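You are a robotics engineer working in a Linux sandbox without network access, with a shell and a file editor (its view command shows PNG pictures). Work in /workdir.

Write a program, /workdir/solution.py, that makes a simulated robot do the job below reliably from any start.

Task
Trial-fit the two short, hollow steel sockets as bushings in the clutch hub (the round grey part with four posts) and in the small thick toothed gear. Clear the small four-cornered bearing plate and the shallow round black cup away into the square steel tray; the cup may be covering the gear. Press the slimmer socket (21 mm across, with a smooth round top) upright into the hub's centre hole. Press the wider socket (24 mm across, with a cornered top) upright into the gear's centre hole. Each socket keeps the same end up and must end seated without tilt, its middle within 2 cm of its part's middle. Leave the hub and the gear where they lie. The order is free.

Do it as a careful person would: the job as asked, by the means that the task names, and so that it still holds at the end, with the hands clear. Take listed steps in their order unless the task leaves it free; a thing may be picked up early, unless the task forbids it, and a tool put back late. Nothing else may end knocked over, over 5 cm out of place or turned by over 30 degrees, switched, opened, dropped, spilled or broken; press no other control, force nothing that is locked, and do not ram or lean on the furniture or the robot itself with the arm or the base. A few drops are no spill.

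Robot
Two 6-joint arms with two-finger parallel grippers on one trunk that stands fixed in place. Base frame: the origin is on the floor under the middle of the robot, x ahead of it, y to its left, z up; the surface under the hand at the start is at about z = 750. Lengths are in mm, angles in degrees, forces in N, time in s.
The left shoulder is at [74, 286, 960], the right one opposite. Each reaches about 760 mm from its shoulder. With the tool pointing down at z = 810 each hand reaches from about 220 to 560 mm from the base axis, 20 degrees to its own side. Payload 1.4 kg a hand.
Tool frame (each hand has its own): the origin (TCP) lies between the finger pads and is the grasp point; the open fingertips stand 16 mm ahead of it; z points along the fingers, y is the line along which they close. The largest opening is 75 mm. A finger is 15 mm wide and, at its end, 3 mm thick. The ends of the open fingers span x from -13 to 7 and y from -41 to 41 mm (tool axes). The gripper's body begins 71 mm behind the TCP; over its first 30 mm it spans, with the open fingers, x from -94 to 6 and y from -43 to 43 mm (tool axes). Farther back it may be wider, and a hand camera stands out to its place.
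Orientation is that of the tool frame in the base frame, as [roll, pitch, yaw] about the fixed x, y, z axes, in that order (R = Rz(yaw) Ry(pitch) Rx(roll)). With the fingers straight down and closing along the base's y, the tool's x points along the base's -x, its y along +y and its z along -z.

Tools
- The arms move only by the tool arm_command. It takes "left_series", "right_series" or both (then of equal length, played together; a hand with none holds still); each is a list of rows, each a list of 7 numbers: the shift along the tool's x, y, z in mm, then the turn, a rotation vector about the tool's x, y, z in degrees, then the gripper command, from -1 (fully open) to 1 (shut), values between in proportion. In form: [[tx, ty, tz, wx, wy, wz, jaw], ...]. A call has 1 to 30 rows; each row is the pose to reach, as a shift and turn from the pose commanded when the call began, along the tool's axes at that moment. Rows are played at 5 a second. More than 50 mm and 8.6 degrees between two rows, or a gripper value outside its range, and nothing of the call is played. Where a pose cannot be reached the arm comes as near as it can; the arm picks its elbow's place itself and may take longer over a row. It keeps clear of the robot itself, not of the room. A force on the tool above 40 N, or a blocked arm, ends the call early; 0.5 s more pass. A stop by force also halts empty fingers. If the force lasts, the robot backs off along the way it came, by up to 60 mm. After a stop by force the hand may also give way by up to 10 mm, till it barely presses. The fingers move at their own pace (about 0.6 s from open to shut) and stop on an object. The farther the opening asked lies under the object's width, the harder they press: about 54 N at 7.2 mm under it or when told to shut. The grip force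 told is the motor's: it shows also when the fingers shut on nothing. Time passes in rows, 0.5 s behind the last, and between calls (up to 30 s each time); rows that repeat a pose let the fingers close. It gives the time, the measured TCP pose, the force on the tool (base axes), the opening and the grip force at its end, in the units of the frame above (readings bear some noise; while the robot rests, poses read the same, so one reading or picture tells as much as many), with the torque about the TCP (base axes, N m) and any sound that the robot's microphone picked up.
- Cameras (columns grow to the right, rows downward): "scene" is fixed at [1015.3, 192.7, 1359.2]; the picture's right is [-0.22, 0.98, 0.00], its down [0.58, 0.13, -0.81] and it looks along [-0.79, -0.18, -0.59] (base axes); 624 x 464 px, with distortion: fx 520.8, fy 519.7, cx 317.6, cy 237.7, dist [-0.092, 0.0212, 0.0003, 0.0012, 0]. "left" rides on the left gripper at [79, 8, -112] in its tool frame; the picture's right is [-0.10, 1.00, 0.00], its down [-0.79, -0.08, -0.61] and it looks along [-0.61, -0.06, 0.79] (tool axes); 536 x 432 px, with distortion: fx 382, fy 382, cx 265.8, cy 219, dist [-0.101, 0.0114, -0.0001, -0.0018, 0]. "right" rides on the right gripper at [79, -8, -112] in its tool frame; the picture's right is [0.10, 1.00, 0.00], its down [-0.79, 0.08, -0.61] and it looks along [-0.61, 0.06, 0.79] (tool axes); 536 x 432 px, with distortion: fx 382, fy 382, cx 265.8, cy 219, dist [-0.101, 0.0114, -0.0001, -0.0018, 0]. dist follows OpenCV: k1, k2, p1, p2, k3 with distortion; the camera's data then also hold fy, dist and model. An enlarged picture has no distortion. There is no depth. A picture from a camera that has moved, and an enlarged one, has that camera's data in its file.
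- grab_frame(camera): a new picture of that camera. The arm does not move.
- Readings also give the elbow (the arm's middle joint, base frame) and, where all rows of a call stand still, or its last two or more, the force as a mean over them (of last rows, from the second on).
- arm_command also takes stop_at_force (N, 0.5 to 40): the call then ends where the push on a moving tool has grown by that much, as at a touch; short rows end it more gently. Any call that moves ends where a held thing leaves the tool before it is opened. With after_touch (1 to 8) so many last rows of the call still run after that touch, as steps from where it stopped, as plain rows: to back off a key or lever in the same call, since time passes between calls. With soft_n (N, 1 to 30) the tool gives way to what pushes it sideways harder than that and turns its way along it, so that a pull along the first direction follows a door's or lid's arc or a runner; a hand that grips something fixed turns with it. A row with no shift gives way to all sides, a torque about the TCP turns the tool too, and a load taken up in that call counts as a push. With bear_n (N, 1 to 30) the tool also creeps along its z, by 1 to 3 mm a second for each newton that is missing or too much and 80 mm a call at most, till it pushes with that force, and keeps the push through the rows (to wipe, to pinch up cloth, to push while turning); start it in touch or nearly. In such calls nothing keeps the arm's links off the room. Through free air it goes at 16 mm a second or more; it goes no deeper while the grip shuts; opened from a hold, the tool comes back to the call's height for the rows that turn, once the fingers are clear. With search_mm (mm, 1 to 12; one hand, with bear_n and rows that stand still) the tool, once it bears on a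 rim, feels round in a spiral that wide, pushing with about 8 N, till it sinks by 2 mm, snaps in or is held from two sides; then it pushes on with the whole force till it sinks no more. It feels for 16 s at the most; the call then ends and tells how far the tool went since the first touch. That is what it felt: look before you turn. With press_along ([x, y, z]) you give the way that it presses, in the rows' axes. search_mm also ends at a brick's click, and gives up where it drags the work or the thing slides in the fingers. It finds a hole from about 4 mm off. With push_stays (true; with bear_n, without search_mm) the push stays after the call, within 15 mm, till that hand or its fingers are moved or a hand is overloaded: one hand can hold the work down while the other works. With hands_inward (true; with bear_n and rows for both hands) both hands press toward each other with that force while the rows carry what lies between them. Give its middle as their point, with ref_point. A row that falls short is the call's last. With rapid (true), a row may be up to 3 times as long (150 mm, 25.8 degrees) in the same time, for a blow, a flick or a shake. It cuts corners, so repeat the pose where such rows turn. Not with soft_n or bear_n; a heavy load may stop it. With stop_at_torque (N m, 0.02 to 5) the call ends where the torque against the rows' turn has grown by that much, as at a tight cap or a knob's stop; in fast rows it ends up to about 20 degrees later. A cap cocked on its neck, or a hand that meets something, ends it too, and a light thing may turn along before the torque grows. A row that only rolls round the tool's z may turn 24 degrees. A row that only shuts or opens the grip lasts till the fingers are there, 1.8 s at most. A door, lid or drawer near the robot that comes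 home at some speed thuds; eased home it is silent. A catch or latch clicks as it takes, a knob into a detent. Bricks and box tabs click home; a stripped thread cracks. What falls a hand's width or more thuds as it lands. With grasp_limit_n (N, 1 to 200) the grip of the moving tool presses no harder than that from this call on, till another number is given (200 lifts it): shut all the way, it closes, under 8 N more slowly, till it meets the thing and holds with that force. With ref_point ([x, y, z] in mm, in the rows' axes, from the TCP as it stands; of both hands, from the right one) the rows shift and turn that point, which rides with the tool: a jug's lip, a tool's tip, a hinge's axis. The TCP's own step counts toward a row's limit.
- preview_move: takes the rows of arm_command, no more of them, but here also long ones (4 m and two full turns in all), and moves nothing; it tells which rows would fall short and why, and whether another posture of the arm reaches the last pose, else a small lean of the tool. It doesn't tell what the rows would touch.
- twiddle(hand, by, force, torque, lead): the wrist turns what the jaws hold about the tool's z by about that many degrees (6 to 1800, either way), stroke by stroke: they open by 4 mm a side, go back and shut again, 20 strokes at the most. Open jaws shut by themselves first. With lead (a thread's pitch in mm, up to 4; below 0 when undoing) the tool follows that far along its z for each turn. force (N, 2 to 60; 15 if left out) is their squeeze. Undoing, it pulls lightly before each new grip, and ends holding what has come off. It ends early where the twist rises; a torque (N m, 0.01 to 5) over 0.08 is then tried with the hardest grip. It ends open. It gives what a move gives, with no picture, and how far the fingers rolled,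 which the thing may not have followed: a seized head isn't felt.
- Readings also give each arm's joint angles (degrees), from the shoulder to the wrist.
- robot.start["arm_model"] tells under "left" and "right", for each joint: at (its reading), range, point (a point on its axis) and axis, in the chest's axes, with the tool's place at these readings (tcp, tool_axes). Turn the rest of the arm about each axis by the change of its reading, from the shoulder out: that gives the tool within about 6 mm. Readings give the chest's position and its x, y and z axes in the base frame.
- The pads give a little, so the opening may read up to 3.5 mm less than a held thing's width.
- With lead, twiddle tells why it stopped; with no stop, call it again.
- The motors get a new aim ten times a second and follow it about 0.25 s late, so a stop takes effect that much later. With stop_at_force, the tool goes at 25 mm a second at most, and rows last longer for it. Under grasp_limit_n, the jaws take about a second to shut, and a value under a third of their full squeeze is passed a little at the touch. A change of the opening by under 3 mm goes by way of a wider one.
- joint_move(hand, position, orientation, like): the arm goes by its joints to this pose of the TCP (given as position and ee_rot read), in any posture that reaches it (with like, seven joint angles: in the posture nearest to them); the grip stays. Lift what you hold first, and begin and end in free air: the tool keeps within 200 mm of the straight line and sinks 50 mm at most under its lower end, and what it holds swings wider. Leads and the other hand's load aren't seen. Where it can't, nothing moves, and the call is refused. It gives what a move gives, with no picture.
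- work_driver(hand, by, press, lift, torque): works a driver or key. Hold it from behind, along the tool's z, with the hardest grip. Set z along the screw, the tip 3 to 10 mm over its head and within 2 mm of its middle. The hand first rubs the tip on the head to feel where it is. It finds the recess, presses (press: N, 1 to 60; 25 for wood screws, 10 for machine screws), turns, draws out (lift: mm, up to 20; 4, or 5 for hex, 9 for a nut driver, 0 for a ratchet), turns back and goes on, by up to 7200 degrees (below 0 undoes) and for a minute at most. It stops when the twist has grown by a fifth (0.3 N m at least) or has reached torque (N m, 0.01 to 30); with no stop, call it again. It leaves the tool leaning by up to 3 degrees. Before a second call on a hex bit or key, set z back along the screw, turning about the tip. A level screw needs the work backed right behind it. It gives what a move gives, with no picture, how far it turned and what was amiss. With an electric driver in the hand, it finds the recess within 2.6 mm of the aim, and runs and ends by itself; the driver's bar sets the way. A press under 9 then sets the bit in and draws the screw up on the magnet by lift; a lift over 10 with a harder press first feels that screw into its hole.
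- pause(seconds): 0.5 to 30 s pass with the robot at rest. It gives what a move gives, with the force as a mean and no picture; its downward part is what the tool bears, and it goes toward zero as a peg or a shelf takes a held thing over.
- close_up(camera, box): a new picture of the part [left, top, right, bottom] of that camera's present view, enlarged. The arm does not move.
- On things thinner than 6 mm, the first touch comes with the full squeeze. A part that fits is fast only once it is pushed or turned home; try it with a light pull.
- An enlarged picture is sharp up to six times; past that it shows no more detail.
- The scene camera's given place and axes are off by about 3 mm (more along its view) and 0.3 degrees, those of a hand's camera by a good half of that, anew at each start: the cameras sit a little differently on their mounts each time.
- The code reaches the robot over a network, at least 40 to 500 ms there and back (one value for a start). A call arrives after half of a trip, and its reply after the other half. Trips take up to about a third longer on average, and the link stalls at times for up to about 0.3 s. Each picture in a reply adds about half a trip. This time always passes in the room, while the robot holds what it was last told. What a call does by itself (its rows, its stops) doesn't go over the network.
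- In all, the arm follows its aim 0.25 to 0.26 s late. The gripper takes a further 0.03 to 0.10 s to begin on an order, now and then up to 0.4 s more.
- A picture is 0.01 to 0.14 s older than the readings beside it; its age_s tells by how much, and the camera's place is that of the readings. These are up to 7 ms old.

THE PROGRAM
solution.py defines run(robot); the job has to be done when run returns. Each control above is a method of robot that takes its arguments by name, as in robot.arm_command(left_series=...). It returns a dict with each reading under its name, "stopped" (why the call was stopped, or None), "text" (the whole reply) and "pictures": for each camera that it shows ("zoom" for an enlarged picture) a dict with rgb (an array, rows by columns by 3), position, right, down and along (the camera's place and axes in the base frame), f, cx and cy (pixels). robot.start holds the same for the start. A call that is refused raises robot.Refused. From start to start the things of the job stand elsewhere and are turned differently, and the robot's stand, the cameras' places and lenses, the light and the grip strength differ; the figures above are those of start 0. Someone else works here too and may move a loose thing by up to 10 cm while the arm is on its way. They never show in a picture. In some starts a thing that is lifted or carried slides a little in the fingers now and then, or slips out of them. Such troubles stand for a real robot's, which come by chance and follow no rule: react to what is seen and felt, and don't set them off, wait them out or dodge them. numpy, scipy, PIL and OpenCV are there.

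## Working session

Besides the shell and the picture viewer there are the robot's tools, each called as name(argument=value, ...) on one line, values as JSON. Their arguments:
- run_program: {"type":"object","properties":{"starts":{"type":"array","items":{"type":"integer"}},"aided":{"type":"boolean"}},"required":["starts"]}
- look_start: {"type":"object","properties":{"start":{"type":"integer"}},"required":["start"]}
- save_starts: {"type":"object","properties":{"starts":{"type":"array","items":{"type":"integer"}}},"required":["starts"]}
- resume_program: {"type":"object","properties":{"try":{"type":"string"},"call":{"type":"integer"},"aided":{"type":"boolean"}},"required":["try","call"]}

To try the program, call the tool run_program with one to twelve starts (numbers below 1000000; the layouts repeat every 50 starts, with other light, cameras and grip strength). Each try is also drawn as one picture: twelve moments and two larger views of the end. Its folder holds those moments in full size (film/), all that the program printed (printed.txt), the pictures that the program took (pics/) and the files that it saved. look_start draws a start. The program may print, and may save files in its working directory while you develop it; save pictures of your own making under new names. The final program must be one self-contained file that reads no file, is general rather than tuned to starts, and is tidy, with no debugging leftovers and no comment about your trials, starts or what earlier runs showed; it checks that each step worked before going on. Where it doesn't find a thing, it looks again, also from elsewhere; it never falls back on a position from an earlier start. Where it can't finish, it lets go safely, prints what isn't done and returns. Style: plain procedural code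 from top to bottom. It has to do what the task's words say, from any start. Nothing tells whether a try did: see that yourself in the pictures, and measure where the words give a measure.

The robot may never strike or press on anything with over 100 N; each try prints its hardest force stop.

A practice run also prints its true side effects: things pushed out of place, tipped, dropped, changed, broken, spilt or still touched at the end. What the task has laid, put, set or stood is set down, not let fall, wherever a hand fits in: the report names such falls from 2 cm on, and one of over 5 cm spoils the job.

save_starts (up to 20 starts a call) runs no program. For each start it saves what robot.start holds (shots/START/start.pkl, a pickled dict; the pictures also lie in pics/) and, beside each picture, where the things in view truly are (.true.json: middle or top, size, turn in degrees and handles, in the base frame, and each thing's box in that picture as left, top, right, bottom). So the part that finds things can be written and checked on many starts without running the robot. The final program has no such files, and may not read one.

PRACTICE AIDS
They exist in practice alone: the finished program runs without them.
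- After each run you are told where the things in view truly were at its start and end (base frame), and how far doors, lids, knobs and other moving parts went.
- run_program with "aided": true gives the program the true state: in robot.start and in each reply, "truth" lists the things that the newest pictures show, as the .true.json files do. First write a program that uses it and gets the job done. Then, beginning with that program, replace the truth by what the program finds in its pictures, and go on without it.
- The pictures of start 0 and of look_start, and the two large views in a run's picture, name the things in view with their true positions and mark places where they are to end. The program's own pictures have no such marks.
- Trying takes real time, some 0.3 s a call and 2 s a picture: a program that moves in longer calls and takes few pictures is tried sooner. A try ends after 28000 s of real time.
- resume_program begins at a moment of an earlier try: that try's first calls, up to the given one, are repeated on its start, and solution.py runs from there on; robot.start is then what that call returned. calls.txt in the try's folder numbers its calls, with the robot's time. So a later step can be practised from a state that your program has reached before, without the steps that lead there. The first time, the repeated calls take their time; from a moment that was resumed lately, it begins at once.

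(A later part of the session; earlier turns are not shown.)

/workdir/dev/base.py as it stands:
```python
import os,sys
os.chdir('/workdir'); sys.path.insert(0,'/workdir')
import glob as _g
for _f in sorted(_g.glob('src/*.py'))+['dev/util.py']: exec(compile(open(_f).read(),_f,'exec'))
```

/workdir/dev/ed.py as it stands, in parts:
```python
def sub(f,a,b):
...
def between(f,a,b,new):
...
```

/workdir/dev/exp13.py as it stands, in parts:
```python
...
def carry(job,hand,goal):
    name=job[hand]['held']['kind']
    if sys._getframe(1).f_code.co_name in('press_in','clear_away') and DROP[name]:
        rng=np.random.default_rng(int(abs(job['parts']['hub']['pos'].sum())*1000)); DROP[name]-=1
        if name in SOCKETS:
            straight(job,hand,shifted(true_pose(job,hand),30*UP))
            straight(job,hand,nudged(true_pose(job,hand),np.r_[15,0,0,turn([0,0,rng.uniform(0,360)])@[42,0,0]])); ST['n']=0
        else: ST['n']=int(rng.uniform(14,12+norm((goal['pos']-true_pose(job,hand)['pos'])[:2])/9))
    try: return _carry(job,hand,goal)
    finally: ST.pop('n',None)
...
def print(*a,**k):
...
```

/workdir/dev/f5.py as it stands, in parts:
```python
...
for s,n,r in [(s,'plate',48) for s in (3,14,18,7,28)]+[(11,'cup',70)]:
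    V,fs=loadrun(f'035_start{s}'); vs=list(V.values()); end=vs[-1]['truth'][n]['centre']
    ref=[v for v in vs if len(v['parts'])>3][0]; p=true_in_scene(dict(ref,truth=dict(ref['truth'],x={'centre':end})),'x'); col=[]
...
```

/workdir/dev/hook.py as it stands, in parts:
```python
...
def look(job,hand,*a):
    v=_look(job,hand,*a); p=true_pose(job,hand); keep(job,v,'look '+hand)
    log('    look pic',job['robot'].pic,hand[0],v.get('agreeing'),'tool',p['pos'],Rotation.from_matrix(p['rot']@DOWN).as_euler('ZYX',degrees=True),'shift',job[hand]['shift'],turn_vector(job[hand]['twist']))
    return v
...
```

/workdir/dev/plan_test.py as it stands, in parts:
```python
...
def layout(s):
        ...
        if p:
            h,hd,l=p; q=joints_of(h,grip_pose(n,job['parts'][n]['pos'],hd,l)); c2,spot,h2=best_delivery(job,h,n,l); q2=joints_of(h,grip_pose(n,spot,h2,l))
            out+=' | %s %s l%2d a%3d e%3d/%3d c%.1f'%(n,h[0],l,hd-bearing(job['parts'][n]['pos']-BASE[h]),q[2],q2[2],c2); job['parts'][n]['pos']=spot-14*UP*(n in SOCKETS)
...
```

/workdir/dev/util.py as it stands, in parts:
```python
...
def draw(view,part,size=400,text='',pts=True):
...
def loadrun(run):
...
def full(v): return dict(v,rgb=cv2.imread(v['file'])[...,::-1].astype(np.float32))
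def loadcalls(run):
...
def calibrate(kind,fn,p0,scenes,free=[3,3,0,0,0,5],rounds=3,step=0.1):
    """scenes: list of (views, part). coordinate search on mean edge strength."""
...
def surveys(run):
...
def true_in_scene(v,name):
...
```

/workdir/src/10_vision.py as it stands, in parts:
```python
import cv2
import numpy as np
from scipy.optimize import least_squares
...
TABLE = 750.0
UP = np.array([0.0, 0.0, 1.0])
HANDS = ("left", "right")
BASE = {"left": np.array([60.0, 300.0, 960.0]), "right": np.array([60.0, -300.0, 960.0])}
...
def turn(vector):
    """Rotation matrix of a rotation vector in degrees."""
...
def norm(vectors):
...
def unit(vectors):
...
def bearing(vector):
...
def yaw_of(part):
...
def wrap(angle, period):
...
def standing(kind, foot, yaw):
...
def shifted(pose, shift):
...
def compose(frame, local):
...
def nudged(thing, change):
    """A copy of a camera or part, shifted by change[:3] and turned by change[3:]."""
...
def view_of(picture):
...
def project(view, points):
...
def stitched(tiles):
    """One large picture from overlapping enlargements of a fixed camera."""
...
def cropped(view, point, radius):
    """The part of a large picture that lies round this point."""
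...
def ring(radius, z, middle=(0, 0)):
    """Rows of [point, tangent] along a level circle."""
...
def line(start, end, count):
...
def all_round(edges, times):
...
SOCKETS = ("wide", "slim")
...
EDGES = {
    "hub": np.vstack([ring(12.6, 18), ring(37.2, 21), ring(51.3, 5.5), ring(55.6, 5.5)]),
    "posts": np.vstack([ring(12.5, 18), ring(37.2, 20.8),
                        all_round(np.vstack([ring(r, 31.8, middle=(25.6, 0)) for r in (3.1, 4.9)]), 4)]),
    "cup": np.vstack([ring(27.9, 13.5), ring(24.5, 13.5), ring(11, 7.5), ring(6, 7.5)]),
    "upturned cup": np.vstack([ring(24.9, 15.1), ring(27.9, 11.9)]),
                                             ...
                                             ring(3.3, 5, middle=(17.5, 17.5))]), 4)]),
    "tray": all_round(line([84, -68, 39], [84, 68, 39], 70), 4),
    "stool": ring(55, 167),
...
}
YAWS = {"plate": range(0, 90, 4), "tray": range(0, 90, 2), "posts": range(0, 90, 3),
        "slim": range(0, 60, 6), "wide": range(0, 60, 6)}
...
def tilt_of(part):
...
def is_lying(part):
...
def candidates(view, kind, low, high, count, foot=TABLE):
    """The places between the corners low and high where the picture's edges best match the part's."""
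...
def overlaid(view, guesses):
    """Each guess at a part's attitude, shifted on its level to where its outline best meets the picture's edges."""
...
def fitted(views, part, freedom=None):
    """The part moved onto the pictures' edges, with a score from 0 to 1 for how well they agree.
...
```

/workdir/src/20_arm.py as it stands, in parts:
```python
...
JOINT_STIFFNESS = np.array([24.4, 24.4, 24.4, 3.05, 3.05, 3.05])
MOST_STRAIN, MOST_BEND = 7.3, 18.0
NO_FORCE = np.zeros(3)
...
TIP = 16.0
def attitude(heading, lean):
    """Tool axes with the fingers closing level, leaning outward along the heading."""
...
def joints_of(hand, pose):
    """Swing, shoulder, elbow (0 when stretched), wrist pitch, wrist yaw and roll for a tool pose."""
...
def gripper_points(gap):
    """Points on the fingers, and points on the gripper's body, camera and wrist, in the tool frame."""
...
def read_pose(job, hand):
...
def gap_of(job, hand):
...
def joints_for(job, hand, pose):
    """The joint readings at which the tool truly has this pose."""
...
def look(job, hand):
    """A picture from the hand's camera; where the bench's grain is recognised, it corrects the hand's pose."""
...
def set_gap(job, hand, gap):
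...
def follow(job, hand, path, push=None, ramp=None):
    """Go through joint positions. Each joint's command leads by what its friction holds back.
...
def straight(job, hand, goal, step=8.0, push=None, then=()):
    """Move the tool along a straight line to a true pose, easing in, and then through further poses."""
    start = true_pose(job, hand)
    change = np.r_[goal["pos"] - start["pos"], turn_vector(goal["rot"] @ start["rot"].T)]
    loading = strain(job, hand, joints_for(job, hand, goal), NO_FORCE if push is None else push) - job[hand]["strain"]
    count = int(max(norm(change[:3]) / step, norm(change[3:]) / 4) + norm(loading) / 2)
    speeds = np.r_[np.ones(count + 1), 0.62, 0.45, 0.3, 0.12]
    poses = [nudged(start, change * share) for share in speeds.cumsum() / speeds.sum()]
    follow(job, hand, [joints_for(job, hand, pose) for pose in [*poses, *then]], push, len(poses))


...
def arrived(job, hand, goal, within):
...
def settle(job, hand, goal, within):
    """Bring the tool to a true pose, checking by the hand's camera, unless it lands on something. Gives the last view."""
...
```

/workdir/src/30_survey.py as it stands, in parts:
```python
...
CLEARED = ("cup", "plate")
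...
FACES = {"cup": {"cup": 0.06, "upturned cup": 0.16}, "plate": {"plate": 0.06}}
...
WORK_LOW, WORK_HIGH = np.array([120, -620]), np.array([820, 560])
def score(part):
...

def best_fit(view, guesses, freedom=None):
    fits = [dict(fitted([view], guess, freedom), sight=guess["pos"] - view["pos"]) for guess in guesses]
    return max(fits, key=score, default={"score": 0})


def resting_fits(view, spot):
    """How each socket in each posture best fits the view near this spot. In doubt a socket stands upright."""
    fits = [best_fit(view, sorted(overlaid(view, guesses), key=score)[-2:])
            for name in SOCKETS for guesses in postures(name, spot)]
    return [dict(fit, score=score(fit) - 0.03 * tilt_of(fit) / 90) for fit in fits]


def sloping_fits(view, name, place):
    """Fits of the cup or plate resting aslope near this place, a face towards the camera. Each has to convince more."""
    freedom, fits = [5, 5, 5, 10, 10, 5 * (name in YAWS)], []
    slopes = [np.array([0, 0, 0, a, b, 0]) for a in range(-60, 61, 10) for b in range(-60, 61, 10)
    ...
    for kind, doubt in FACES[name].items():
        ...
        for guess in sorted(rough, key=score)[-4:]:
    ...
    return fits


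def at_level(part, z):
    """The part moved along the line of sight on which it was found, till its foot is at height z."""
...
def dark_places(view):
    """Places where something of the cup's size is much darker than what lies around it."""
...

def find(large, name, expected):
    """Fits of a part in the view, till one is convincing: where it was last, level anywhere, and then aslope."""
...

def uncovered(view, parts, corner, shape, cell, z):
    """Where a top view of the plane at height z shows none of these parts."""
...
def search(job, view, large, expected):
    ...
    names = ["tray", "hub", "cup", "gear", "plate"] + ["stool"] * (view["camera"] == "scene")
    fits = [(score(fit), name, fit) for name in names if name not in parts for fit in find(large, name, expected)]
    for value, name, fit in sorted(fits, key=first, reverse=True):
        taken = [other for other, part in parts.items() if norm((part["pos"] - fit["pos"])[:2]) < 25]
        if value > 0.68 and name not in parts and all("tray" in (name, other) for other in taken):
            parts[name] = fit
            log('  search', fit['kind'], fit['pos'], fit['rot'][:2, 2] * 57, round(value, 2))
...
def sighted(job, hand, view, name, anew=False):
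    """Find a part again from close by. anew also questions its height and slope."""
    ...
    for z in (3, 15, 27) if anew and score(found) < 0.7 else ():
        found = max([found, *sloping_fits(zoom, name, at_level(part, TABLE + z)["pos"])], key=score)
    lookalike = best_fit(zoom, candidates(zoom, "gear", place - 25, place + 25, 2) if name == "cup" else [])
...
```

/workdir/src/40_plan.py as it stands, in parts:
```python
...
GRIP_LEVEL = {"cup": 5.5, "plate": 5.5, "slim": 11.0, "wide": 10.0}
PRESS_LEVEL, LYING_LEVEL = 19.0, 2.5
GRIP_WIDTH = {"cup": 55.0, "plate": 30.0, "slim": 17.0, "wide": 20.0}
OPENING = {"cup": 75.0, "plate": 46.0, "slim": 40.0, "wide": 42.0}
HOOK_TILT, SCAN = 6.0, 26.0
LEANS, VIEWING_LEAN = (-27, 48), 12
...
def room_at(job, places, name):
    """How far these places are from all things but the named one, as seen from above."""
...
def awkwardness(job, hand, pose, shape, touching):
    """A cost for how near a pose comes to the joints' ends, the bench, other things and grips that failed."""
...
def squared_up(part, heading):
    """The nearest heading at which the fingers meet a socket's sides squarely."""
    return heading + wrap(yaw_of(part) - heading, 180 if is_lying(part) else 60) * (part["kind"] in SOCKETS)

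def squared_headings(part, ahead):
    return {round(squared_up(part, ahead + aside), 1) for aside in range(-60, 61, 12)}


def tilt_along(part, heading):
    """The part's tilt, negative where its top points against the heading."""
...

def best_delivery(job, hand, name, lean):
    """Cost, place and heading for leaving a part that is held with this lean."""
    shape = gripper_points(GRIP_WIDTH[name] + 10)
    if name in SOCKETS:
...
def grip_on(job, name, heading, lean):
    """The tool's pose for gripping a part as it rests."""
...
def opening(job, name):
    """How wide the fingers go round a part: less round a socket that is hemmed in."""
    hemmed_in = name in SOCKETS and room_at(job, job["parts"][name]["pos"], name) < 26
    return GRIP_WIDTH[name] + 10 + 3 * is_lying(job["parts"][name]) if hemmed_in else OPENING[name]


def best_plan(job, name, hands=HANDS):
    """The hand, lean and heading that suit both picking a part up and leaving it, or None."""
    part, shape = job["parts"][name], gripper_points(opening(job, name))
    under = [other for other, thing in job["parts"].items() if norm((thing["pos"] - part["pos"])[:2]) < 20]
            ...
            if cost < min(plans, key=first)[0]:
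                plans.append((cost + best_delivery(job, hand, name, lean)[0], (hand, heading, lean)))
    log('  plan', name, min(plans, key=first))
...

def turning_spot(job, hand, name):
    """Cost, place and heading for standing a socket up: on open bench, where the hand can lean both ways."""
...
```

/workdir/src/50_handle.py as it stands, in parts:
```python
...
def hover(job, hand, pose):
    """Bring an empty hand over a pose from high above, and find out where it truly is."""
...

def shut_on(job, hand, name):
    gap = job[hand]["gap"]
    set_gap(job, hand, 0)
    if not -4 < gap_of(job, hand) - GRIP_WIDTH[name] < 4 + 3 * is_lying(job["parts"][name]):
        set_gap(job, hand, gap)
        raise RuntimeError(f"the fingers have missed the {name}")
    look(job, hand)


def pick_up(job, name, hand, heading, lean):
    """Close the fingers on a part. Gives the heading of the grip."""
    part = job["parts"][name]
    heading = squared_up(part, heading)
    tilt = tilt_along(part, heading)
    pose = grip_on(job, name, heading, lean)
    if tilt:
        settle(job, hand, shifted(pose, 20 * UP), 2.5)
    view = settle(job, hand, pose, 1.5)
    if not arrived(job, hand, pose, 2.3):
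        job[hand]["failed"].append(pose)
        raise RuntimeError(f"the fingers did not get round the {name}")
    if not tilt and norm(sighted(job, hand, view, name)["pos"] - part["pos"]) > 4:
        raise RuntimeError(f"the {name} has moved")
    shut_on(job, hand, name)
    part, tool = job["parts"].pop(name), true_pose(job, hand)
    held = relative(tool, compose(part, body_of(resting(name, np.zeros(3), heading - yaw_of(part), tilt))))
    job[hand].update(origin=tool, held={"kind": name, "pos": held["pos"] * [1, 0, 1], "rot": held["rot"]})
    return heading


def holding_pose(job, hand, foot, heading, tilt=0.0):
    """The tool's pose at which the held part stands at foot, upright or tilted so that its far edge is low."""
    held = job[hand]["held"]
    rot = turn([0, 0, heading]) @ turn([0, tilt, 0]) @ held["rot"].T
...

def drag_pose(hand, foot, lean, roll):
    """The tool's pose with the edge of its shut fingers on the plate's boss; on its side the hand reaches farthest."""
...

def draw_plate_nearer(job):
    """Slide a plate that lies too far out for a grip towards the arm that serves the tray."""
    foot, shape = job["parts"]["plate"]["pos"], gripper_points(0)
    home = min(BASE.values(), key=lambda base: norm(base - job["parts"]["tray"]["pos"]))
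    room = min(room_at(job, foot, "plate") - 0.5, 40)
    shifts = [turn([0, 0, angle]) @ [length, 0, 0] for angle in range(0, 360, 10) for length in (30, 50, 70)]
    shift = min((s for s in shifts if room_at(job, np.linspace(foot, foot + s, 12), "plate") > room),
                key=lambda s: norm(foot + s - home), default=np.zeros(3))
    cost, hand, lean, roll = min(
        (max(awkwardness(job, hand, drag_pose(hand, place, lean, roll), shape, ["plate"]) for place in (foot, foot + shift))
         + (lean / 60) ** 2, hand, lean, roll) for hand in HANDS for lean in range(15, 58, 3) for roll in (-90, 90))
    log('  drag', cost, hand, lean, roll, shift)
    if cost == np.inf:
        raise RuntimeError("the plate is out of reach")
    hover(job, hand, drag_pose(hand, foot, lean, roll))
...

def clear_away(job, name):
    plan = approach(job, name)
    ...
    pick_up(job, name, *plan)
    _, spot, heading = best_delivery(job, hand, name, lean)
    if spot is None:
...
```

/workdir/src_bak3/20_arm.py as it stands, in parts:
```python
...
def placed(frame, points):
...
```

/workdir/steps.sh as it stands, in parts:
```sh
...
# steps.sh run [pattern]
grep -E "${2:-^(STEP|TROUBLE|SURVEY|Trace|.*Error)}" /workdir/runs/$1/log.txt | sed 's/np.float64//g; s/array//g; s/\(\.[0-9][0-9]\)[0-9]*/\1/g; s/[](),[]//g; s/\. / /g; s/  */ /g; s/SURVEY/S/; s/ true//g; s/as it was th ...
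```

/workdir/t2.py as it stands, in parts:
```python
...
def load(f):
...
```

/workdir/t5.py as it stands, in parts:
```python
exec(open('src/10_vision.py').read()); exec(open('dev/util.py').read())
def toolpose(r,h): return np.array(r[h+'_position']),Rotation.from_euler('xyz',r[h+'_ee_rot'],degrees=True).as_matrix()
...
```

```bash
cd /workdir && cat > dev/f7.py <<'E'
exec(open('/workdir/dev/base.py').read())
import re
R=[]
for run in sorted(glob.glob('runs/02[1-9]_*')+glob.glob('runs/03[01235]_*')):
    run=os.path.basename(run)
    try: C=loadcalls(run)
    except Exception: continue
    for i,(n,kw,r) in enumerate(C[1:],1):
        h='left' if 'left_series' in kw else 'right'; rows=np.array(kw[h+'_series']); g0=C[i-1][2][h+'_finger_gap']
        if not rows[:,:6].any() and rows[0,6]==1 and 44.5<g0<47.5:
            p={'pos':np.array(r[h+'_position']),'rot':Rotation.from_euler('xyz',r[h+'_ee_rot'],degrees=True).as_matrix()}
            slip=any(c[2]['stopped'] and 'left the' in c[2]['stopped'] for c in C[i+1:i+9])
            R.append((int(joints_of(h,p)[2]),int(np.degrees(np.arccos(-p['rot'][2,2]))),int(run.split('start')[1]),round(r[h+'_position'][2]-C[i-1][2][h+'_position'][2],1),int(r[h+'_finger_gap']),'SLIP'*slip))
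print(len(R)); print('; '.join(' '.join(map(str,r)) for r in sorted(R) if r[0]<36 or r[5] or not 27<r[4]<33))
E
python dev/f7.py; cat > dev/f8.py <<'E'
exec(open('/workdir/dev/plan_test.py').read().split("if __name__")[0])
from multiprocessing import Pool
def one(s):
    job=layout(s); n='plate'; p=best_plan(job,'cup'); job['parts']['cup']['pos']=best_delivery(job,p[0],'cup',p[2])[1]
    p=best_plan(job,n); P=job['parts']; o='%d %s L%.0f R%.0f tray %s room %.0f '%(s,P[n]['pos'][:2],*[norm((P[n]['pos']-BASE[h])[:2]) for h in HANDS],P['tray']['pos'][:2],room_at(job,P[n]['pos'],n))
    if p:
        h,hd,l=p; q=joints_of(h,grip_on(job,n,hd,l)); return q[2],o+'%s l%d e%d'%(h[0],l,q[2])
    return 0,o+'NONE'
with Pool(2) as P:
    for e,o in sorted(P.map(one,range(40)))[:16]: print(o)
E
OMP_NUM_THREADS=1 python dev/f8.py
```

```text
43
20 46 3 3.1 0 ; 21 41 28 0.3 29 ; 26 37 18 0.7 29 ; 28 34 6 -1.3 29 ; 30 37 9 -0.8 29 ; 34 27 33 -0.4 29 ; 34 33 17 0.3 30 ; 35 32 0 0.2 30 ; 35 38 16 0.0 30 ; 35 39 11 -0.1 29 ; 35 43 20 0.3 29 SLIP; 36 40 18 0.0 29 SLIP; 38 47 34 -1.0 30 SLIP; 40 46 36 0.0 29 SLIP
25 [700.  19.] L699 R715 tray [449. 287.] room 142 NONE
39 [700.  19.] L699 R715 tray [461. 253.] room 163 NONE
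8 [700.  19.] L699 R715 tray [475. 272.] room 56 NONE
3 [689.  47.] L678 R718 tray [445. 259.] room 129 l l48 e26
20 [650. -31.] L677 R648 tray [431. 262.] room 128 r l42 e33
38 [650. -31.] L677 R648 tray [455. 170.] room 35 r l42 e33
6 [643.  78.] L624 R695 tray [414. 156.] room 131 l l36 e34
23 [650.  19.] L653 R671 tray [428. 228.] room 35 l l45 e35
28 [650.  19.] L653 R671 tray [417. 263.] room 35 l l45 e35
30 [650.  19.] L653 R671 tray [401. 214.] room 35 l l45 e35
31 [593.  43.] L592 R634 tray [358. 240.] room 86 r l39 e35
1 [650.  69.] L634 R696 tray [408. 279.] room 35 l l39 e35
11 [650.  69.] L634 R696 tray [421. 309.] room 163 l l39 e35
18 [650.  69.] L634 R696 tray [384. 276.] room 62 l l39 e35
35 [650.  69.] L634 R696 tray [417. 294.] room 139 l l39 e35
9 [650.  69.] L634 R696 tray [499. 249.] room 84 l l39 e35
```

```bash
cd /workdir && cat >> dev/f7.py <<'E'
print('; '.join('%d s%d %s'%(r[1],r[2],r[5]) for r in sorted(R,key=lambda r:r[1])))
E
python dev/f7.py | tail -1; for r in $(grep -l "held thing left" runs/02[1-9]*/log.txt runs/030*/log.txt); do awk '/^STEP/{p=($2=="plate")} p' $r | grep -m1 -B9 "EXTRA.*held thing left" | grep -E "#|look|sighted" | cut -c1-110 | sed 's/  */ /g; s/ shift.*//; s/ look pic//; s/EXTRA.*/SLIP/' | sed "1i $r"; done
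```

```text
7 s28 ; 14 s21 ; 17 s21 ; 21 s19 ; 22 s19 ; 23 s2 ; 24 s2 ; 24 s2 ; 24 s2 ; 25 s20 ; 27 s33 ; 28 s7 ; 28 s7 ; 30 s18 ; 30 s22 ; 30 s22 ; 30 s36 ; 31 s7 ; 32 s0 ; 33 s15 ; 33 s17 ; 33 s14 ; 34 s6 ; 35 s37 ; 37 s9 ; 37 s18 ; 38 s16 ; 38 s32 ; 38 s14 ; 39 s11 ; 39 s35 ; 40 s18 SLIP; 41 s28 ; 43 s20 SLIP; 44 s24 ; 44 s38 ; 44 s21 ; 45 s3 ; 46 s29 ; 46 s36 SLIP; 46 s3 ; 47 s34 SLIP; 47 s34 
runs/028_start18/log.txt
 64 l 63 tool [644.5 74.8 771.3] [-20.6 -39.2 -0.4]
 #97 t126 l 11 [641.7, 69.8, 812.4] F [2.9, -0.9, -2.9] gap 29.6 56.6 
 #98 t128 l 6 [646.9, 65.7, 828.9] F [2.8, -1.1, -3.0] gap 29.3 56.0 
 #99 t130 l 5 [645.5, 68.8, 825.1] F [4.9, -1.7, -2.4] gap 29.3 56.3 
 65 l 116 tool [643.3 75.6 819.7] [-20.4 -39. -0.5]
 #101 t133 l 11 [582.8, 103.1, 829.6] F [-4.4, 2.0, 0.7] gap 0.0 44.2 SLIP
runs/028_start20/log.txt
 #98 t120 r 6 [644.1, -31.6, 825.4] F [8.7, 3.9, -2.6] gap 29.3 49.8 
 66 r 123 tool [640.5 -40.2 817.9] [ 24. -41.2 0.1]
 #100 t122 r 5 [647.1, -30.3, 830.9] F [1.3, 0.6, -2.6] gap 29.3 49.8 
 67 r 152 tool [643.4 -38.9 823.5] [ 24. -42.3 0.1]
 #102 t125 r 12 [584.6, 35.0, 830.8] F [6.7, 4.7, -2.5] gap 29.3 50.3 
 68 r 190 tool [582.9 23.6 822.8] [ 36. -42.3 0. ]
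 #104 t128 r 12 [536.8, 83.2, 836.0] F [-3.9, -3.2, -0.7] gap 0.0 37.8 SLIP
runs/030_start34/log.txt
 65 r 65 tool [647.2 -35.2 802.6] [ 36.4 -48.2 -0.1]
 sighted plate plate [653.4 -31.1 750. ] [1.2 1.7 0. ] 0.68 yaw 42.9
 #98 t146 r 8 [652.6, -34.0, 768.3] F [-0.8, -0.1, 2.7] gap 46.1 0.0 
 67 r 34 tool [649.1 -34.1 771.2] [ 36.3 -48.4 -0.1]
 sighted plate plate [652.6 -32.5 750. ] [-0.8 -1.4 0. ] 0.66 yaw 54.4
 #101 t148 r 3 [652.9, -34.1, 767.3] F [1.0, 1.3, 1.8] gap 30.7 60.5 
 69 r 36 tool [649.4 -34. 769.9] [ 36.4 -48.5 -0.2]
 #103 t151 r 11 [649.0, -35.1, 803.6] F [-0.1, 0.7, 0.5] gap 0.0 43.3 SLIP
runs/030_start36/log.txt
 sighted plate plate [660. -26.6 750. ] [0.9 0.5 0. ] 0.67 yaw 46.6
 #102 t153 r 3 [648.0, -32.1, 777.1] F [-6.4, -2.0, 2.2] gap 29.5 54.2 
 69 r 71 tool [653.3 -28.9 772.4] [ 24.7 -45. 0. ]
 #104 t156 r 11 [643.5, -34.7, 811.5] F [1.6, 1.9, -2.9] gap 29.5 54.0 
 #105 t158 r 6 [647.2, -31.2, 826.2] F [-0.4, -0.6, -3.2] gap 29.5 53.8 
 70 r 124 tool [652.5 -29.5 820.2] [ 24.8 -44.6 0. ]
 #107 t162 r 11 [590.5, 21.0, 829.7] F [5.6, 3.1, -2.0] gap 29.5 54.2 
 71 r 188 tool [596.8 21.1 823.5] [ 21.9 -44.9 -0.2]
 #109 t164 r 11 [550.6, 63.8, 833.8] F [-3.4, -4.5, -0.9] gap 0.0 37.9 SLIP
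```

```bash
cd /workdir && cat > dev/f9.py <<'E'
exec(open('/workdir/dev/base.py').read())
for run in sys.argv[1:]:
    V,_=loadrun(run); o=[]
    for v in V.values():
        if 'look' not in v['tag'] or 'plate' not in v['truth']: continue
        h=v['tag'].split()[1]
        if v['held'][h] and v['held'][h]['kind']=='plate':
            T=v['truth']['plate']; p=compose(v['tools'][h],v['held'][h])
            o.append('%d:z%.0f t%d g%.1f'%(v['pic'],T['centre'][2]-6-p['pos'][2],T['tilt'],v['gaps'][h]))
    print(run,' | '.join(o))
E
python dev/f9.py 028_start18 028_start20 035_start28 035_start21 035_start3 035_start2 $(ls runs | grep -E "^02[1-9]_start(24|29|38|16)$")
```

```text
028_start18 65:z-0 t0 g29.3 | 96:z3 t5 g29.9 | 97:z3 t6 g29.9 | 98:z3 t6 g29.9 | 99:z3 t6 g29.9 | 100:z3 t5 g29.9 | 102:z3 t6 g29.9
028_start20 66:z0 t1 g29.3 | 67:z1 t1 g29.3 | 68:z0 t1 g29.3 | 96:z0 t0 g29.3 | 97:z0 t0 g29.3 | 98:z0 t0 g29.3 | 99:z1 t0 g29.3 | 101:z0 t0 g29.3 | 102:z1 t0 g29.3 | 103:z1 t0 g29.3
035_start28 130:z0 t1 g29.4 | 131:z1 t2 g29.4 | 161:z0 t0 g30.8
035_start21 96:z0 t1 g29.5 | 97:z-0 t1 g29.5 | 126:z-0 t0 g29.3 | 158:z0 t1 g29.5 | 159:z0 t0 g29.5 | 160:z0 t1 g29.5 | 162:z0 t0 g29.5
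035_start3 320:z0 t0 g30.7
035_start2 153:z-0 t0 g30.6 | 182:z-0 t0 g30.6 | 211:z1 t0 g30.6 | 212:z0 t1 g30.6 | 213:z0 t0 g30.6 | 215:z0 t1 g30.6
028_start16 67:z-0 t0 g30.4 | 68:z-0 t0 g30.4 | 69:z-0 t0 g30.4 | 70:z-1 t1 g30.4 | 71:z0 t1 g30.4 | 72:z0 t0 g30.4 | 74:z0 t0 g30.4
028_start24 65:z-0 t0 g29.4 | 66:z0 t0 g29.4 | 67:z0 t1 g29.4 | 68:z1 t0 g29.4 | 69:z-1 t1 g29.4 | 71:z-2 t0 g29.4
029_start16 
029_start24 
029_start29 
```

```bash
cd /workdir && cat > dev/f1.py <<'E'
exec(open('/workdir/dev/base.py').read())
fn=lambda p:all_round(np.vstack([line([p[0],-17,p[1]],[p[0],17,p[1]],30),ring(p[2],p[1],middle=(p[3],p[3])),ring(p[4],p[1],middle=(p[3],p[3]))[:13]]),4)
EDGES['u']=fn([26.2,12,3.3,17.5,8.7]); YAWS['u']=YAWS['plate']
scenes=[];ims=[]
for s in (14,18,7,28):
    S,V=surveys(f'035_start{s}'); vs=list(V.values()); end=vs[-1]['truth']['plate']['centre']
    ref=[v for v in vs if len(v['parts'])>3][0]; p=true_in_scene(dict(ref,truth=dict(ref['truth'],x={'centre':end})),'x')
    vs=[v for v in vs if norm(np.subtract(v['truth']['plate']['centre'],end))<3]
    large=stitched([full(v) for v in S[-1]]); W=[cropped(large,p,60)]
    C=[v for v in vs if ('scene' not in v['tag']) and (abs(project(v,p)-[268,216])<150).all() and 'mosaic' in v['tag']]
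    if C: W.append(full(max(C,key=lambda v:v['f'][0]/norm(v['pos']-p))))
    F=[best_fit(cropped(large,g['pos'],60),[g]) for g in candidates(large,'u',WORK_LOW,WORK_HIGH,6)]; f=max(F,key=score); print(s,len(W),f['pos']-p,[round(score(f),2) for f in F])
    scenes.append((W,f))
p=calibrate('u',fn,[26.2,12,3.3,17.5,8.7],scenes,[3,3,0,0,0,5],2)
EDGES['u']=fn(p)
for W,f in scenes:
    for w in W: f.pop('edges',None); ims.append(draw(w,f,200,str(round(score(fitted([w],f)),2))))
cv2.imwrite('v/t.png',np.hstack(ims))
E
python dev/f1.py
```

```text
14 2 [ 0.38  0.51 -6.  ] [0.79, 0.55, 0.52, 0.47, 0.43, 0.46]
18 2 [-0.71  0.52 -6.  ] [0.72, 0.57, 0.47, 0.5, 0.48, 0.51]
7 2 [-0.46 -0.04 -6.  ] [0.76, 0.52, 0.51, 0.52, 0.52, 0.48]
28 2 [-0.56  1.25 -6.  ] [0.9, 0.41, 0.52, 0.51, 0.41, 0.44]
[26.5 12.2  3.2 17.9  8.6] 0.535 [0.83 0.4  0.53 0.86]
[26.5 12.2  3.2 18.   8.5] 0.539 [0.86 0.41 0.53 0.89]
```

View /workdir/v/t.png

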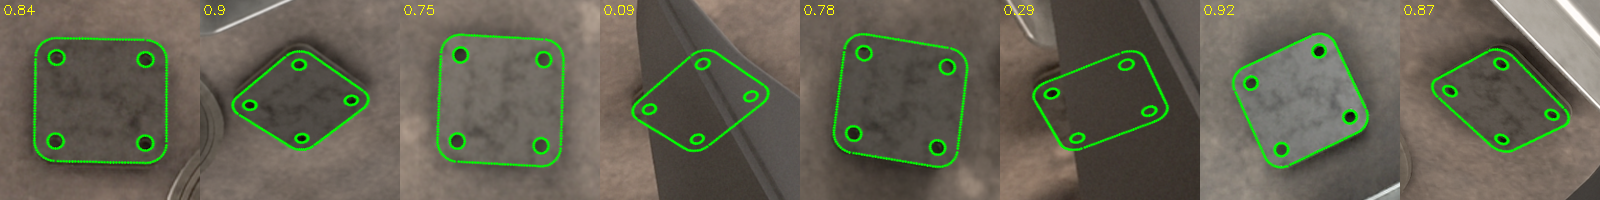

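```bash
cd /workdir && cat > /tmp/e.py <<'E'
exec(open('/workdir/dev/ed.py').read())
V='src/10_vision.py'; A='src/20_arm.py'; S='src/30_survey.py'; P='src/40_plan.py'; H='src/50_handle.py'; R='src/60_press.py'
sub(V,'''    "tray": all_round(''','''    "upturned plate": all_round(np.vstack([line([26.5, -17, 12.2], [26.5, 17, 12.2], 30), ring(3.2, 12.2, middle=(18, 18)),
                                           ring(8.5, 12.2, middle=(18, 18))[:13]]), 4),
    "tray": all_round(''')
sub(V,'''YAWS = {"plate": range(0, 90, 4), "tray"''','''YAWS = {"plate": range(0, 90, 4), "upturned plate": range(0, 90, 4), "tray"''')
between(S,'FACES =','WORK_LOW','''FACES = {"cup": {"cup": 0, "upturned cup": 0.1}, "plate": {"plate": 0, "upturned plate": 0.02}}
''')
between(S,'def sloping_fits','def at_level','''def sloping_fits(view, kind, place):
    """Fits of the cup or plate resting aslope near this place, its face towards the camera. In doubt it lies level."""
    freedom, steepest, fits = [5, 5, 5, 10, 10, 5 * (kind in YAWS)], 45 if kind in YAWS else 65, []
    slopes = [np.array([0, 0, 0, a, b, 0]) for a in range(-60, 61, 10) for b in range(-60, 61, 10)
              if a == b == 0 or np.hypot(a, b) < steepest and unit(view["pos"] - place) @ turn([a, b, 0])[:, 2] > 0.4]
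    rough = overlaid(view, [nudged(standing(kind, place, yaw), slope) for yaw in YAWS.get(kind, [0])[::2] for slope in slopes])
    for guess in sorted(rough, key=score)[-4:]:
        fit = best_fit(view, [fitted([view], guess, freedom)], freedom)
        if abs(fit["pos"][2] - place[2]) < 20 and fit["rot"][:, 2] @ guess["rot"][:, 2] > 0.96:
            fits.append(doubted(fit, 0.06))
    return fits


''')
sub(S,'''def best_fit(''','''def doubted(fit, doubt):
    return dict(fit, score=score(fit) - doubt)


def best_fit(''')
sub(S,'''dict(fit, score=score(fit) - 0.03 * tilt_of(fit) / 90)''','''doubted(fit, 0.03 * tilt_of(fit) / 90)''')
between(S,'def find(','def uncovered','''def level_fits(large, kind, low, high, count):
    size = 1.3 * norm(EDGES[kind][:, :3]).max() + 20
    return [best_fit(cropped(large, guess["pos"], size), [guess])
            for guess in candidates(large, kind, low, high, count, TABLE + 8 * (kind == "cup"))]


def find(large, name, last):
    """Fits of a part in the view, till one convinces: at its last place, level anywhere, upturned, and aslope.

    At its last place a part counts as seen even when partly covered."""
    fits, places = level_fits(large, last["kind"], last["pos"] - 10, last["pos"] + 10, 1) if last else [], []
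    if name not in CLEARED:
        fits += [dict(fit, score=0.7) for fit in fits if score(fit) > 0.45 and norm(fit["pos"] - last["pos"]) < 3]
    for kind, doubt in FACES.get(name, {name: 0}).items():
        if all(score(fit) < 0.8 for fit in fits):
            level = sorted(level_fits(large, kind, WORK_LOW, WORK_HIGH, 6), key=score)
            fits += [doubted(fit, doubt) for fit in level]
            places += [fit["pos"] for fit in level[-2:]]
    if name in CLEARED and all(score(fit) < 0.8 for fit in fits):
        for place in places + dark_places(large) * (name == "cup"):
            for kind, doubt in FACES[name].items():
                fits += [doubted(fit, doubt) for fit in sloping_fits(cropped(large, place, 65), kind, place)]
    return fits


''')
sub(S,'find(large, name, expected)]','find(large, name, expected.get(name))]')
between(S,'''        taken = [other''','''            parts[name] = fit''','''        taken = any(norm((part["pos"] - fit["pos"])[:2]) < 25 for other, part in parts.items() if other != "tray")
        if value > 0.68 and name not in parts and (name in ("tray", "hub") or not taken):
''')
sub(S,'sloping_fits(zoom, name, at_level','sloping_fits(zoom, kind, at_level')
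sub(S,'level_fits(large, last["kind"], last','level_fits(large, name, last')
# plan
sub(P,'''GRIP_WIDTH = {"cup": 55.0, "plate": 30.0, "slim": 17.0, "wide": 20.0}
OPENING = {"cup": 75.0, "plate": 46.0, "slim": 40.0, "wide": 42.0}
''','''GRIP_WIDTH = {"cup": 55.0, "upturned cup": 55.0, "plate": 30.0, "upturned plate": 51.5, "slim": 17.0, "wide": 20.0}
OPENING = {"cup": 75.0, "upturned cup": 75.0, "plate": 46.0, "upturned plate": 68.0, "slim": 40.0, "wide": 42.0}
SIDES = {"slim": 6, "wide": 6, "upturned plate": 4}
''')
between(P,'''    """The nearest heading at which the fingers meet''','''

def squared_headings''','''    """The nearest heading at which the fingers meet the part's sides squarely."""
    sides = 2 if is_lying(part) else SIDES.get(part["kind"])
    return heading + wrap(yaw_of(part) - heading, 360 / sides) if sides else heading
''')
sub(P,'''def best_delivery(job, hand, name, lean):
    """Cost, place and heading for leaving a part that is held with this lean."""
    shape = gripper_points(GRIP_WIDTH[name] + 10)''','''def best_delivery(job, hand, name, lean, gap):
    """Cost, place and heading for leaving a part that is held with this lean and gap."""
    shape = gripper_points(gap + 10)''')
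sub(P,'''plans.append((cost + best_delivery(job, hand, name, lean)[0], (hand, heading, lean)))''','''cost += best_delivery(job, hand, name, lean, GRIP_WIDTH[part["kind"]])[0]
                plans.append((cost, (hand, heading, lean)))''')
between(P,'''    """How wide the fingers go round''','''

def best_plan''','''    """How wide the fingers go round a part: less round a socket that is hemmed in."""
    part = job["parts"][name]
    hemmed_in = name in SOCKETS and room_at(job, part["pos"], name) < 26
    return GRIP_WIDTH[name] + 10 + 3 * is_lying(part) if hemmed_in else OPENING[part["kind"]]
''')
sub(H,'best_delivery(job, hand, name, lean)','best_delivery(job, hand, name, lean, gap_of(job, hand))')
sub(R,'best_delivery(job, hand, name, lean)','best_delivery(job, hand, name, lean, gap_of(job, hand))')
between(H,'def shut_on','''    part, tool = job["parts"].pop(name)''','''def shut_on(job, hand, name):
    gap, part = job[hand]["gap"], job["parts"][name]
    set_gap(job, hand, 0)
    if not -4 < gap_of(job, hand) - GRIP_WIDTH[part["kind"]] < 4 + 3 * is_lying(part):
        set_gap(job, hand, gap)
        raise RuntimeError(f"the fingers have missed the {name}")
    look(job, hand)


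def lower_round(job, name, hand, heading, lean):
    """Lower the open fingers round a part, following it if they brush it along."""
    part = job["parts"][name]
    if tilt_of(part):
        settle(job, hand, shifted(grip_on(job, name, heading, lean), 20 * UP), 2.5)
    for _ in range(3):
        pose = grip_on(job, name, heading, lean)
        view = settle(job, hand, pose, 1.5)
        if not arrived(job, hand, pose, 2.3):
            job[hand]["failed"].append(pose)
            raise RuntimeError(f"the fingers did not get round the {name}")
        if not tilt_of(part) and norm(sighted(job, hand, view, name)["pos"] - part["pos"]) > 5:
            raise RuntimeError(f"the {name} has moved")
        if arrived(job, hand, grip_on(job, name, heading, lean), 2):
            break


def pick_up(job, name, hand, heading, lean):
    """Close the fingers on a part. Gives the heading of the grip."""
    heading = squared_up(job["parts"][name], heading)
    tilt = tilt_along(job["parts"][name], heading)
    lower_round(job, name, hand, heading, lean)
    shut_on(job, hand, name)
''')
between(H,'def drag_pose','def clear_away','''def draw_plate_nearer(job):
    """Slide a plate that lies too far out for a grip towards the arm that serves the tray, pushing it by its boss."""
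    hand, heading, lean, roll, shift = best_push(job)
    way = unit(shift)
    pose = pushing_pose(job["parts"]["plate"]["pos"] - 6 * way, way, heading, lean, roll)
    hover(job, hand, pose)
    job[hand]["gap"] = 0
    plate = sighted(job, hand, settle(job, hand, shifted(pose, 18 * UP), 2.5), "plate")
    for travel in np.linspace(-6, norm(shift), 5):
        settle(job, hand, pushing_pose(plate["pos"] + travel * way, way, heading, lean, roll), 1.5)
    job["parts"]["plate"] = shifted(plate, shift)


''')
sub(P,'''def turning_spot(''','''def pushing_pose(foot, way, heading, lean, roll):
    """The tool's pose with its shut fingers behind the plate's boss. Rolled onto its side, the hand reaches farthest."""
    rot = attitude(heading, lean) @ turn([0, 0, roll])
    tip, above = np.array([[4, -3, TIP], [4, -4.3, TIP - 8]]) * [1, np.sign(roll), 1] @ rot.T
    return {"pos": foot - 17.5 * way - above * [1, 1, 0] + (GRIP_LEVEL["plate"] - tip[2]) * UP, "rot": rot}


def best_push(job):
    """The hand, heading, lean, roll and shift that best bring the plate nearer to the arm that serves the tray."""
    foot, shape = job["parts"]["plate"]["pos"], gripper_points(0)
    home = min(BASE.values(), key=lambda base: norm(base - job["parts"]["tray"]["pos"]))
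    room = min(room_at(job, foot, "plate") - 0.5, 40)
    plans = [(np.inf, None)]
    for shift in [turn([0, 0, angle]) @ [length, 0, 0] for angle in range(0, 360, 15) for length in (30, 55)]:
        gain = norm(foot - home) - norm(foot + shift - home)
        if gain > 8 and room_at(job, np.linspace(foot, foot + shift, 12), "plate") > room:
            for hand, aside, lean, roll in itertools.product(HANDS, (-20, 0, 20), range(36, 61, 3), (-90, 90)):
                heading = bearing(foot - BASE[hand]) + aside
                poses = [pushing_pose(foot + share * shift, unit(shift), heading, lean, roll) for share in (-0.15, 0.4, 1)]
                if poses[0]["rot"][:, 0] @ unit(shift) > -0.15:
                    cost = max(awkwardness(job, hand, pose, shape, ["plate"]) for pose in poses)
                    plans.append((cost + (lean / 40) ** 2 - gain / 20, (hand, heading, lean, roll, shift)))
    log('  drag', min(plans, key=first))
    if min(plans, key=first)[0] == np.inf:
        raise RuntimeError("the plate is out of reach")
    return min(plans, key=first)[1]


def turning_spot(''')
sub(V,'import cv2\n','import itertools\n\nimport cv2\n')
sub(A,'''    follow(job, hand, [joints_for(job, hand, pose) for pose in [*poses, *then]], push, len(poses))''','''    path = [joints_for(job, hand, pose) for pose in [*poses, *then]]
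    follow(job, hand, path + path[-1:] * int(max(SLUGGISH_ELBOW - path[-1][2], 0) / 2), push, len(poses))''')
sub(A,'''and then through further poses."""''','''and then through further poses.

    A nearly stretched arm is given longer to come to rest."""''')
sub(A,'''MOST_STRAIN, MOST_BEND = 7.3, 18.0''','''MOST_STRAIN, MOST_BEND, SLUGGISH_ELBOW = 7.3, 18.0, 38.0''')
sub('dev/plan_test.py','best_delivery(job,h,n,l)','best_delivery(job,h,n,l,GRIP_WIDTH[n])')
sub('dev/exp13.py',"job['parts']['hub']['pos'].sum()","goal['pos'].sum()")
sub('dev/exp12.py',"job['parts']['hub']['pos'].sum()","goal['pos'].sum()")
E
python /tmp/e.py; ./build.sh; cat > dev/f10.py <<'E'
exec(open('/workdir/dev/plan_test.py').read().split("if __name__")[0])
def log(*a): print(*[str(x).replace('np.float64','') for x in a])
print([tuple(layout(s)['parts']['hub']['pos'][:2].astype(int).tolist()) for s in range(40) if layout(s)['parts']['gear']['pos'][0]>500])
for s,hub in ((8,None),(25,None),(39,None),(3,None),(25,[610,30,750.])):
    job=layout(s); t=time.time()
    if hub: job['parts']['hub']['pos']=np.array(hub)
    try: h,hd,l,r,sh=best_push(job)
    except RuntimeError: continue
    print(s,job['parts']['hub']['pos'],joints_of(h,pushing_pose(job['parts']['plate']['pos']-6*unit(sh),unit(sh),hd,l,r)).round(),time.time()-t)
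    job['parts']['plate']['pos']+=sh; best_plan(job,'plate')
E
python dev/f10.py
```

```text
[(509, 3), (590, 39), (505, 55), (481, 23)]
  drag (inf, None)
  drag ((1.453635535124429), ('right', (6.493386699736874), 51, 90, array([-38.89,  38.89,   0.  ])))
25 [505.  55. 750.] [  24.   84.   22.   25.  -14. -101.] 1.4059889316558838
  plan plate ((1.765137236320439), ('left', (-33.9), 45))
  drag ((1.2572425940145284), ('left', (-3.7044766040269366), 51, -90, array([-55.,   0.,   0.])))
39 [481.  23. 750.] [-23.  83.  24.  24.  15. 102.] 1.2193787097930908
  plan plate ((1.8340059408718767), ('left', (-37.7), 45))
  drag ((-0.11494475014220207), ('left', (-21.911261572123152), 51, -90, array([-47.63,  27.5 ,   0.  ])))
3 [509.   3. 750.] [-17.  78.  33.  17.  -3.  87.] 1.6395483016967773
  plan plate ((1.2057201098647232), ('left', (-21.2), 36))
  drag (inf, None)
```

```bash
cd /workdir && ls runs/035_start3/film runs/021_start8/film | head -40 | tr '\n' ' '; grep -rn "62" src_bak1/20_arm.py src_bak2/20_arm.py | head; python - <<'E'
exec(open('/workdir/dev/base.py').read())
st=pickle.load(open('shots/8/start.pkl','rb')); ims=[]
for s in (8,0,25):
    st=pickle.load(open(f'shots/{s}/start.pkl','rb')); v=view_of(st['pictures']['scene']); job={'reading':st}
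    p=read_pose(job,'right'); B=placed(p,gripper_points(75)[1]); px=project(v,B); c=project(v,placed(p,np.array([-30,0,-90.]))); k=3.0
    im=cv2.warpAffine(v['rgb'],np.array([[k,0,250-c[0]*k],[0,k,250-c[1]*k]]),(500,500),flags=cv2.INTER_CUBIC).clip(0,255); im=np.ascontiguousarray((255*(im/255)**0.6).astype(np.uint8)[...,::-1])
    for q in (px-c)*k+250: cv2.circle(im,tuple(q.astype(int)),1,(0,255,0),-1)
    ims.append(im)
cv2.imwrite('v/t.png',np.hstack(ims))
E
```

```text
runs/021_start8/film: 00_0s.png 01_41s.png 02_76s.png 03_112s.png 04_158s.png 05_216s.png 06_261s.png 07_332s.png 08_457s.png 09_563s.png 10_629s.png 11_692s.png  runs/035_start3/film: 00_0s.png 01_17s.png 02_85s.png 03_108s.png 04_177s.png 05_239s.png 06_349s.png 07_441s.png 08_529s.png 09_654s.png 10_872s.png 11_983s.png src_bak1/20_arm.py:86:    body = [[x, y, z] for x in np.linspace(-94, 7, 6) for y in np.linspace(-62, 62, 7) for z in (-71, -100)]
src_bak1/20_arm.py:143:    solids = [np.array([[x, y, z] for x in (-94, 7) for y in (-70, 70) for z in (-62, -90)], float)]
src_bak1/20_arm.py:249:    speeds = np.r_[np.ones(count + 1), 0.62, 0.45, 0.3, 0.12]
src_bak2/20_arm.py:86:    body = [[x, y, z] for x in np.linspace(-94, 7, 6) for y in np.linspace(-62, 62, 7) for z in (-71, -100)]
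src_bak2/20_arm.py:143:    solids = [np.array([[x, y, z] for x in (-94, 7) for y in (-70, 70) for z in (-62, -90)], float)]
src_bak2/20_arm.py:249:    speeds = np.r_[np.ones(count + 1), 0.62, 0.45, 0.3, 0.12]
```

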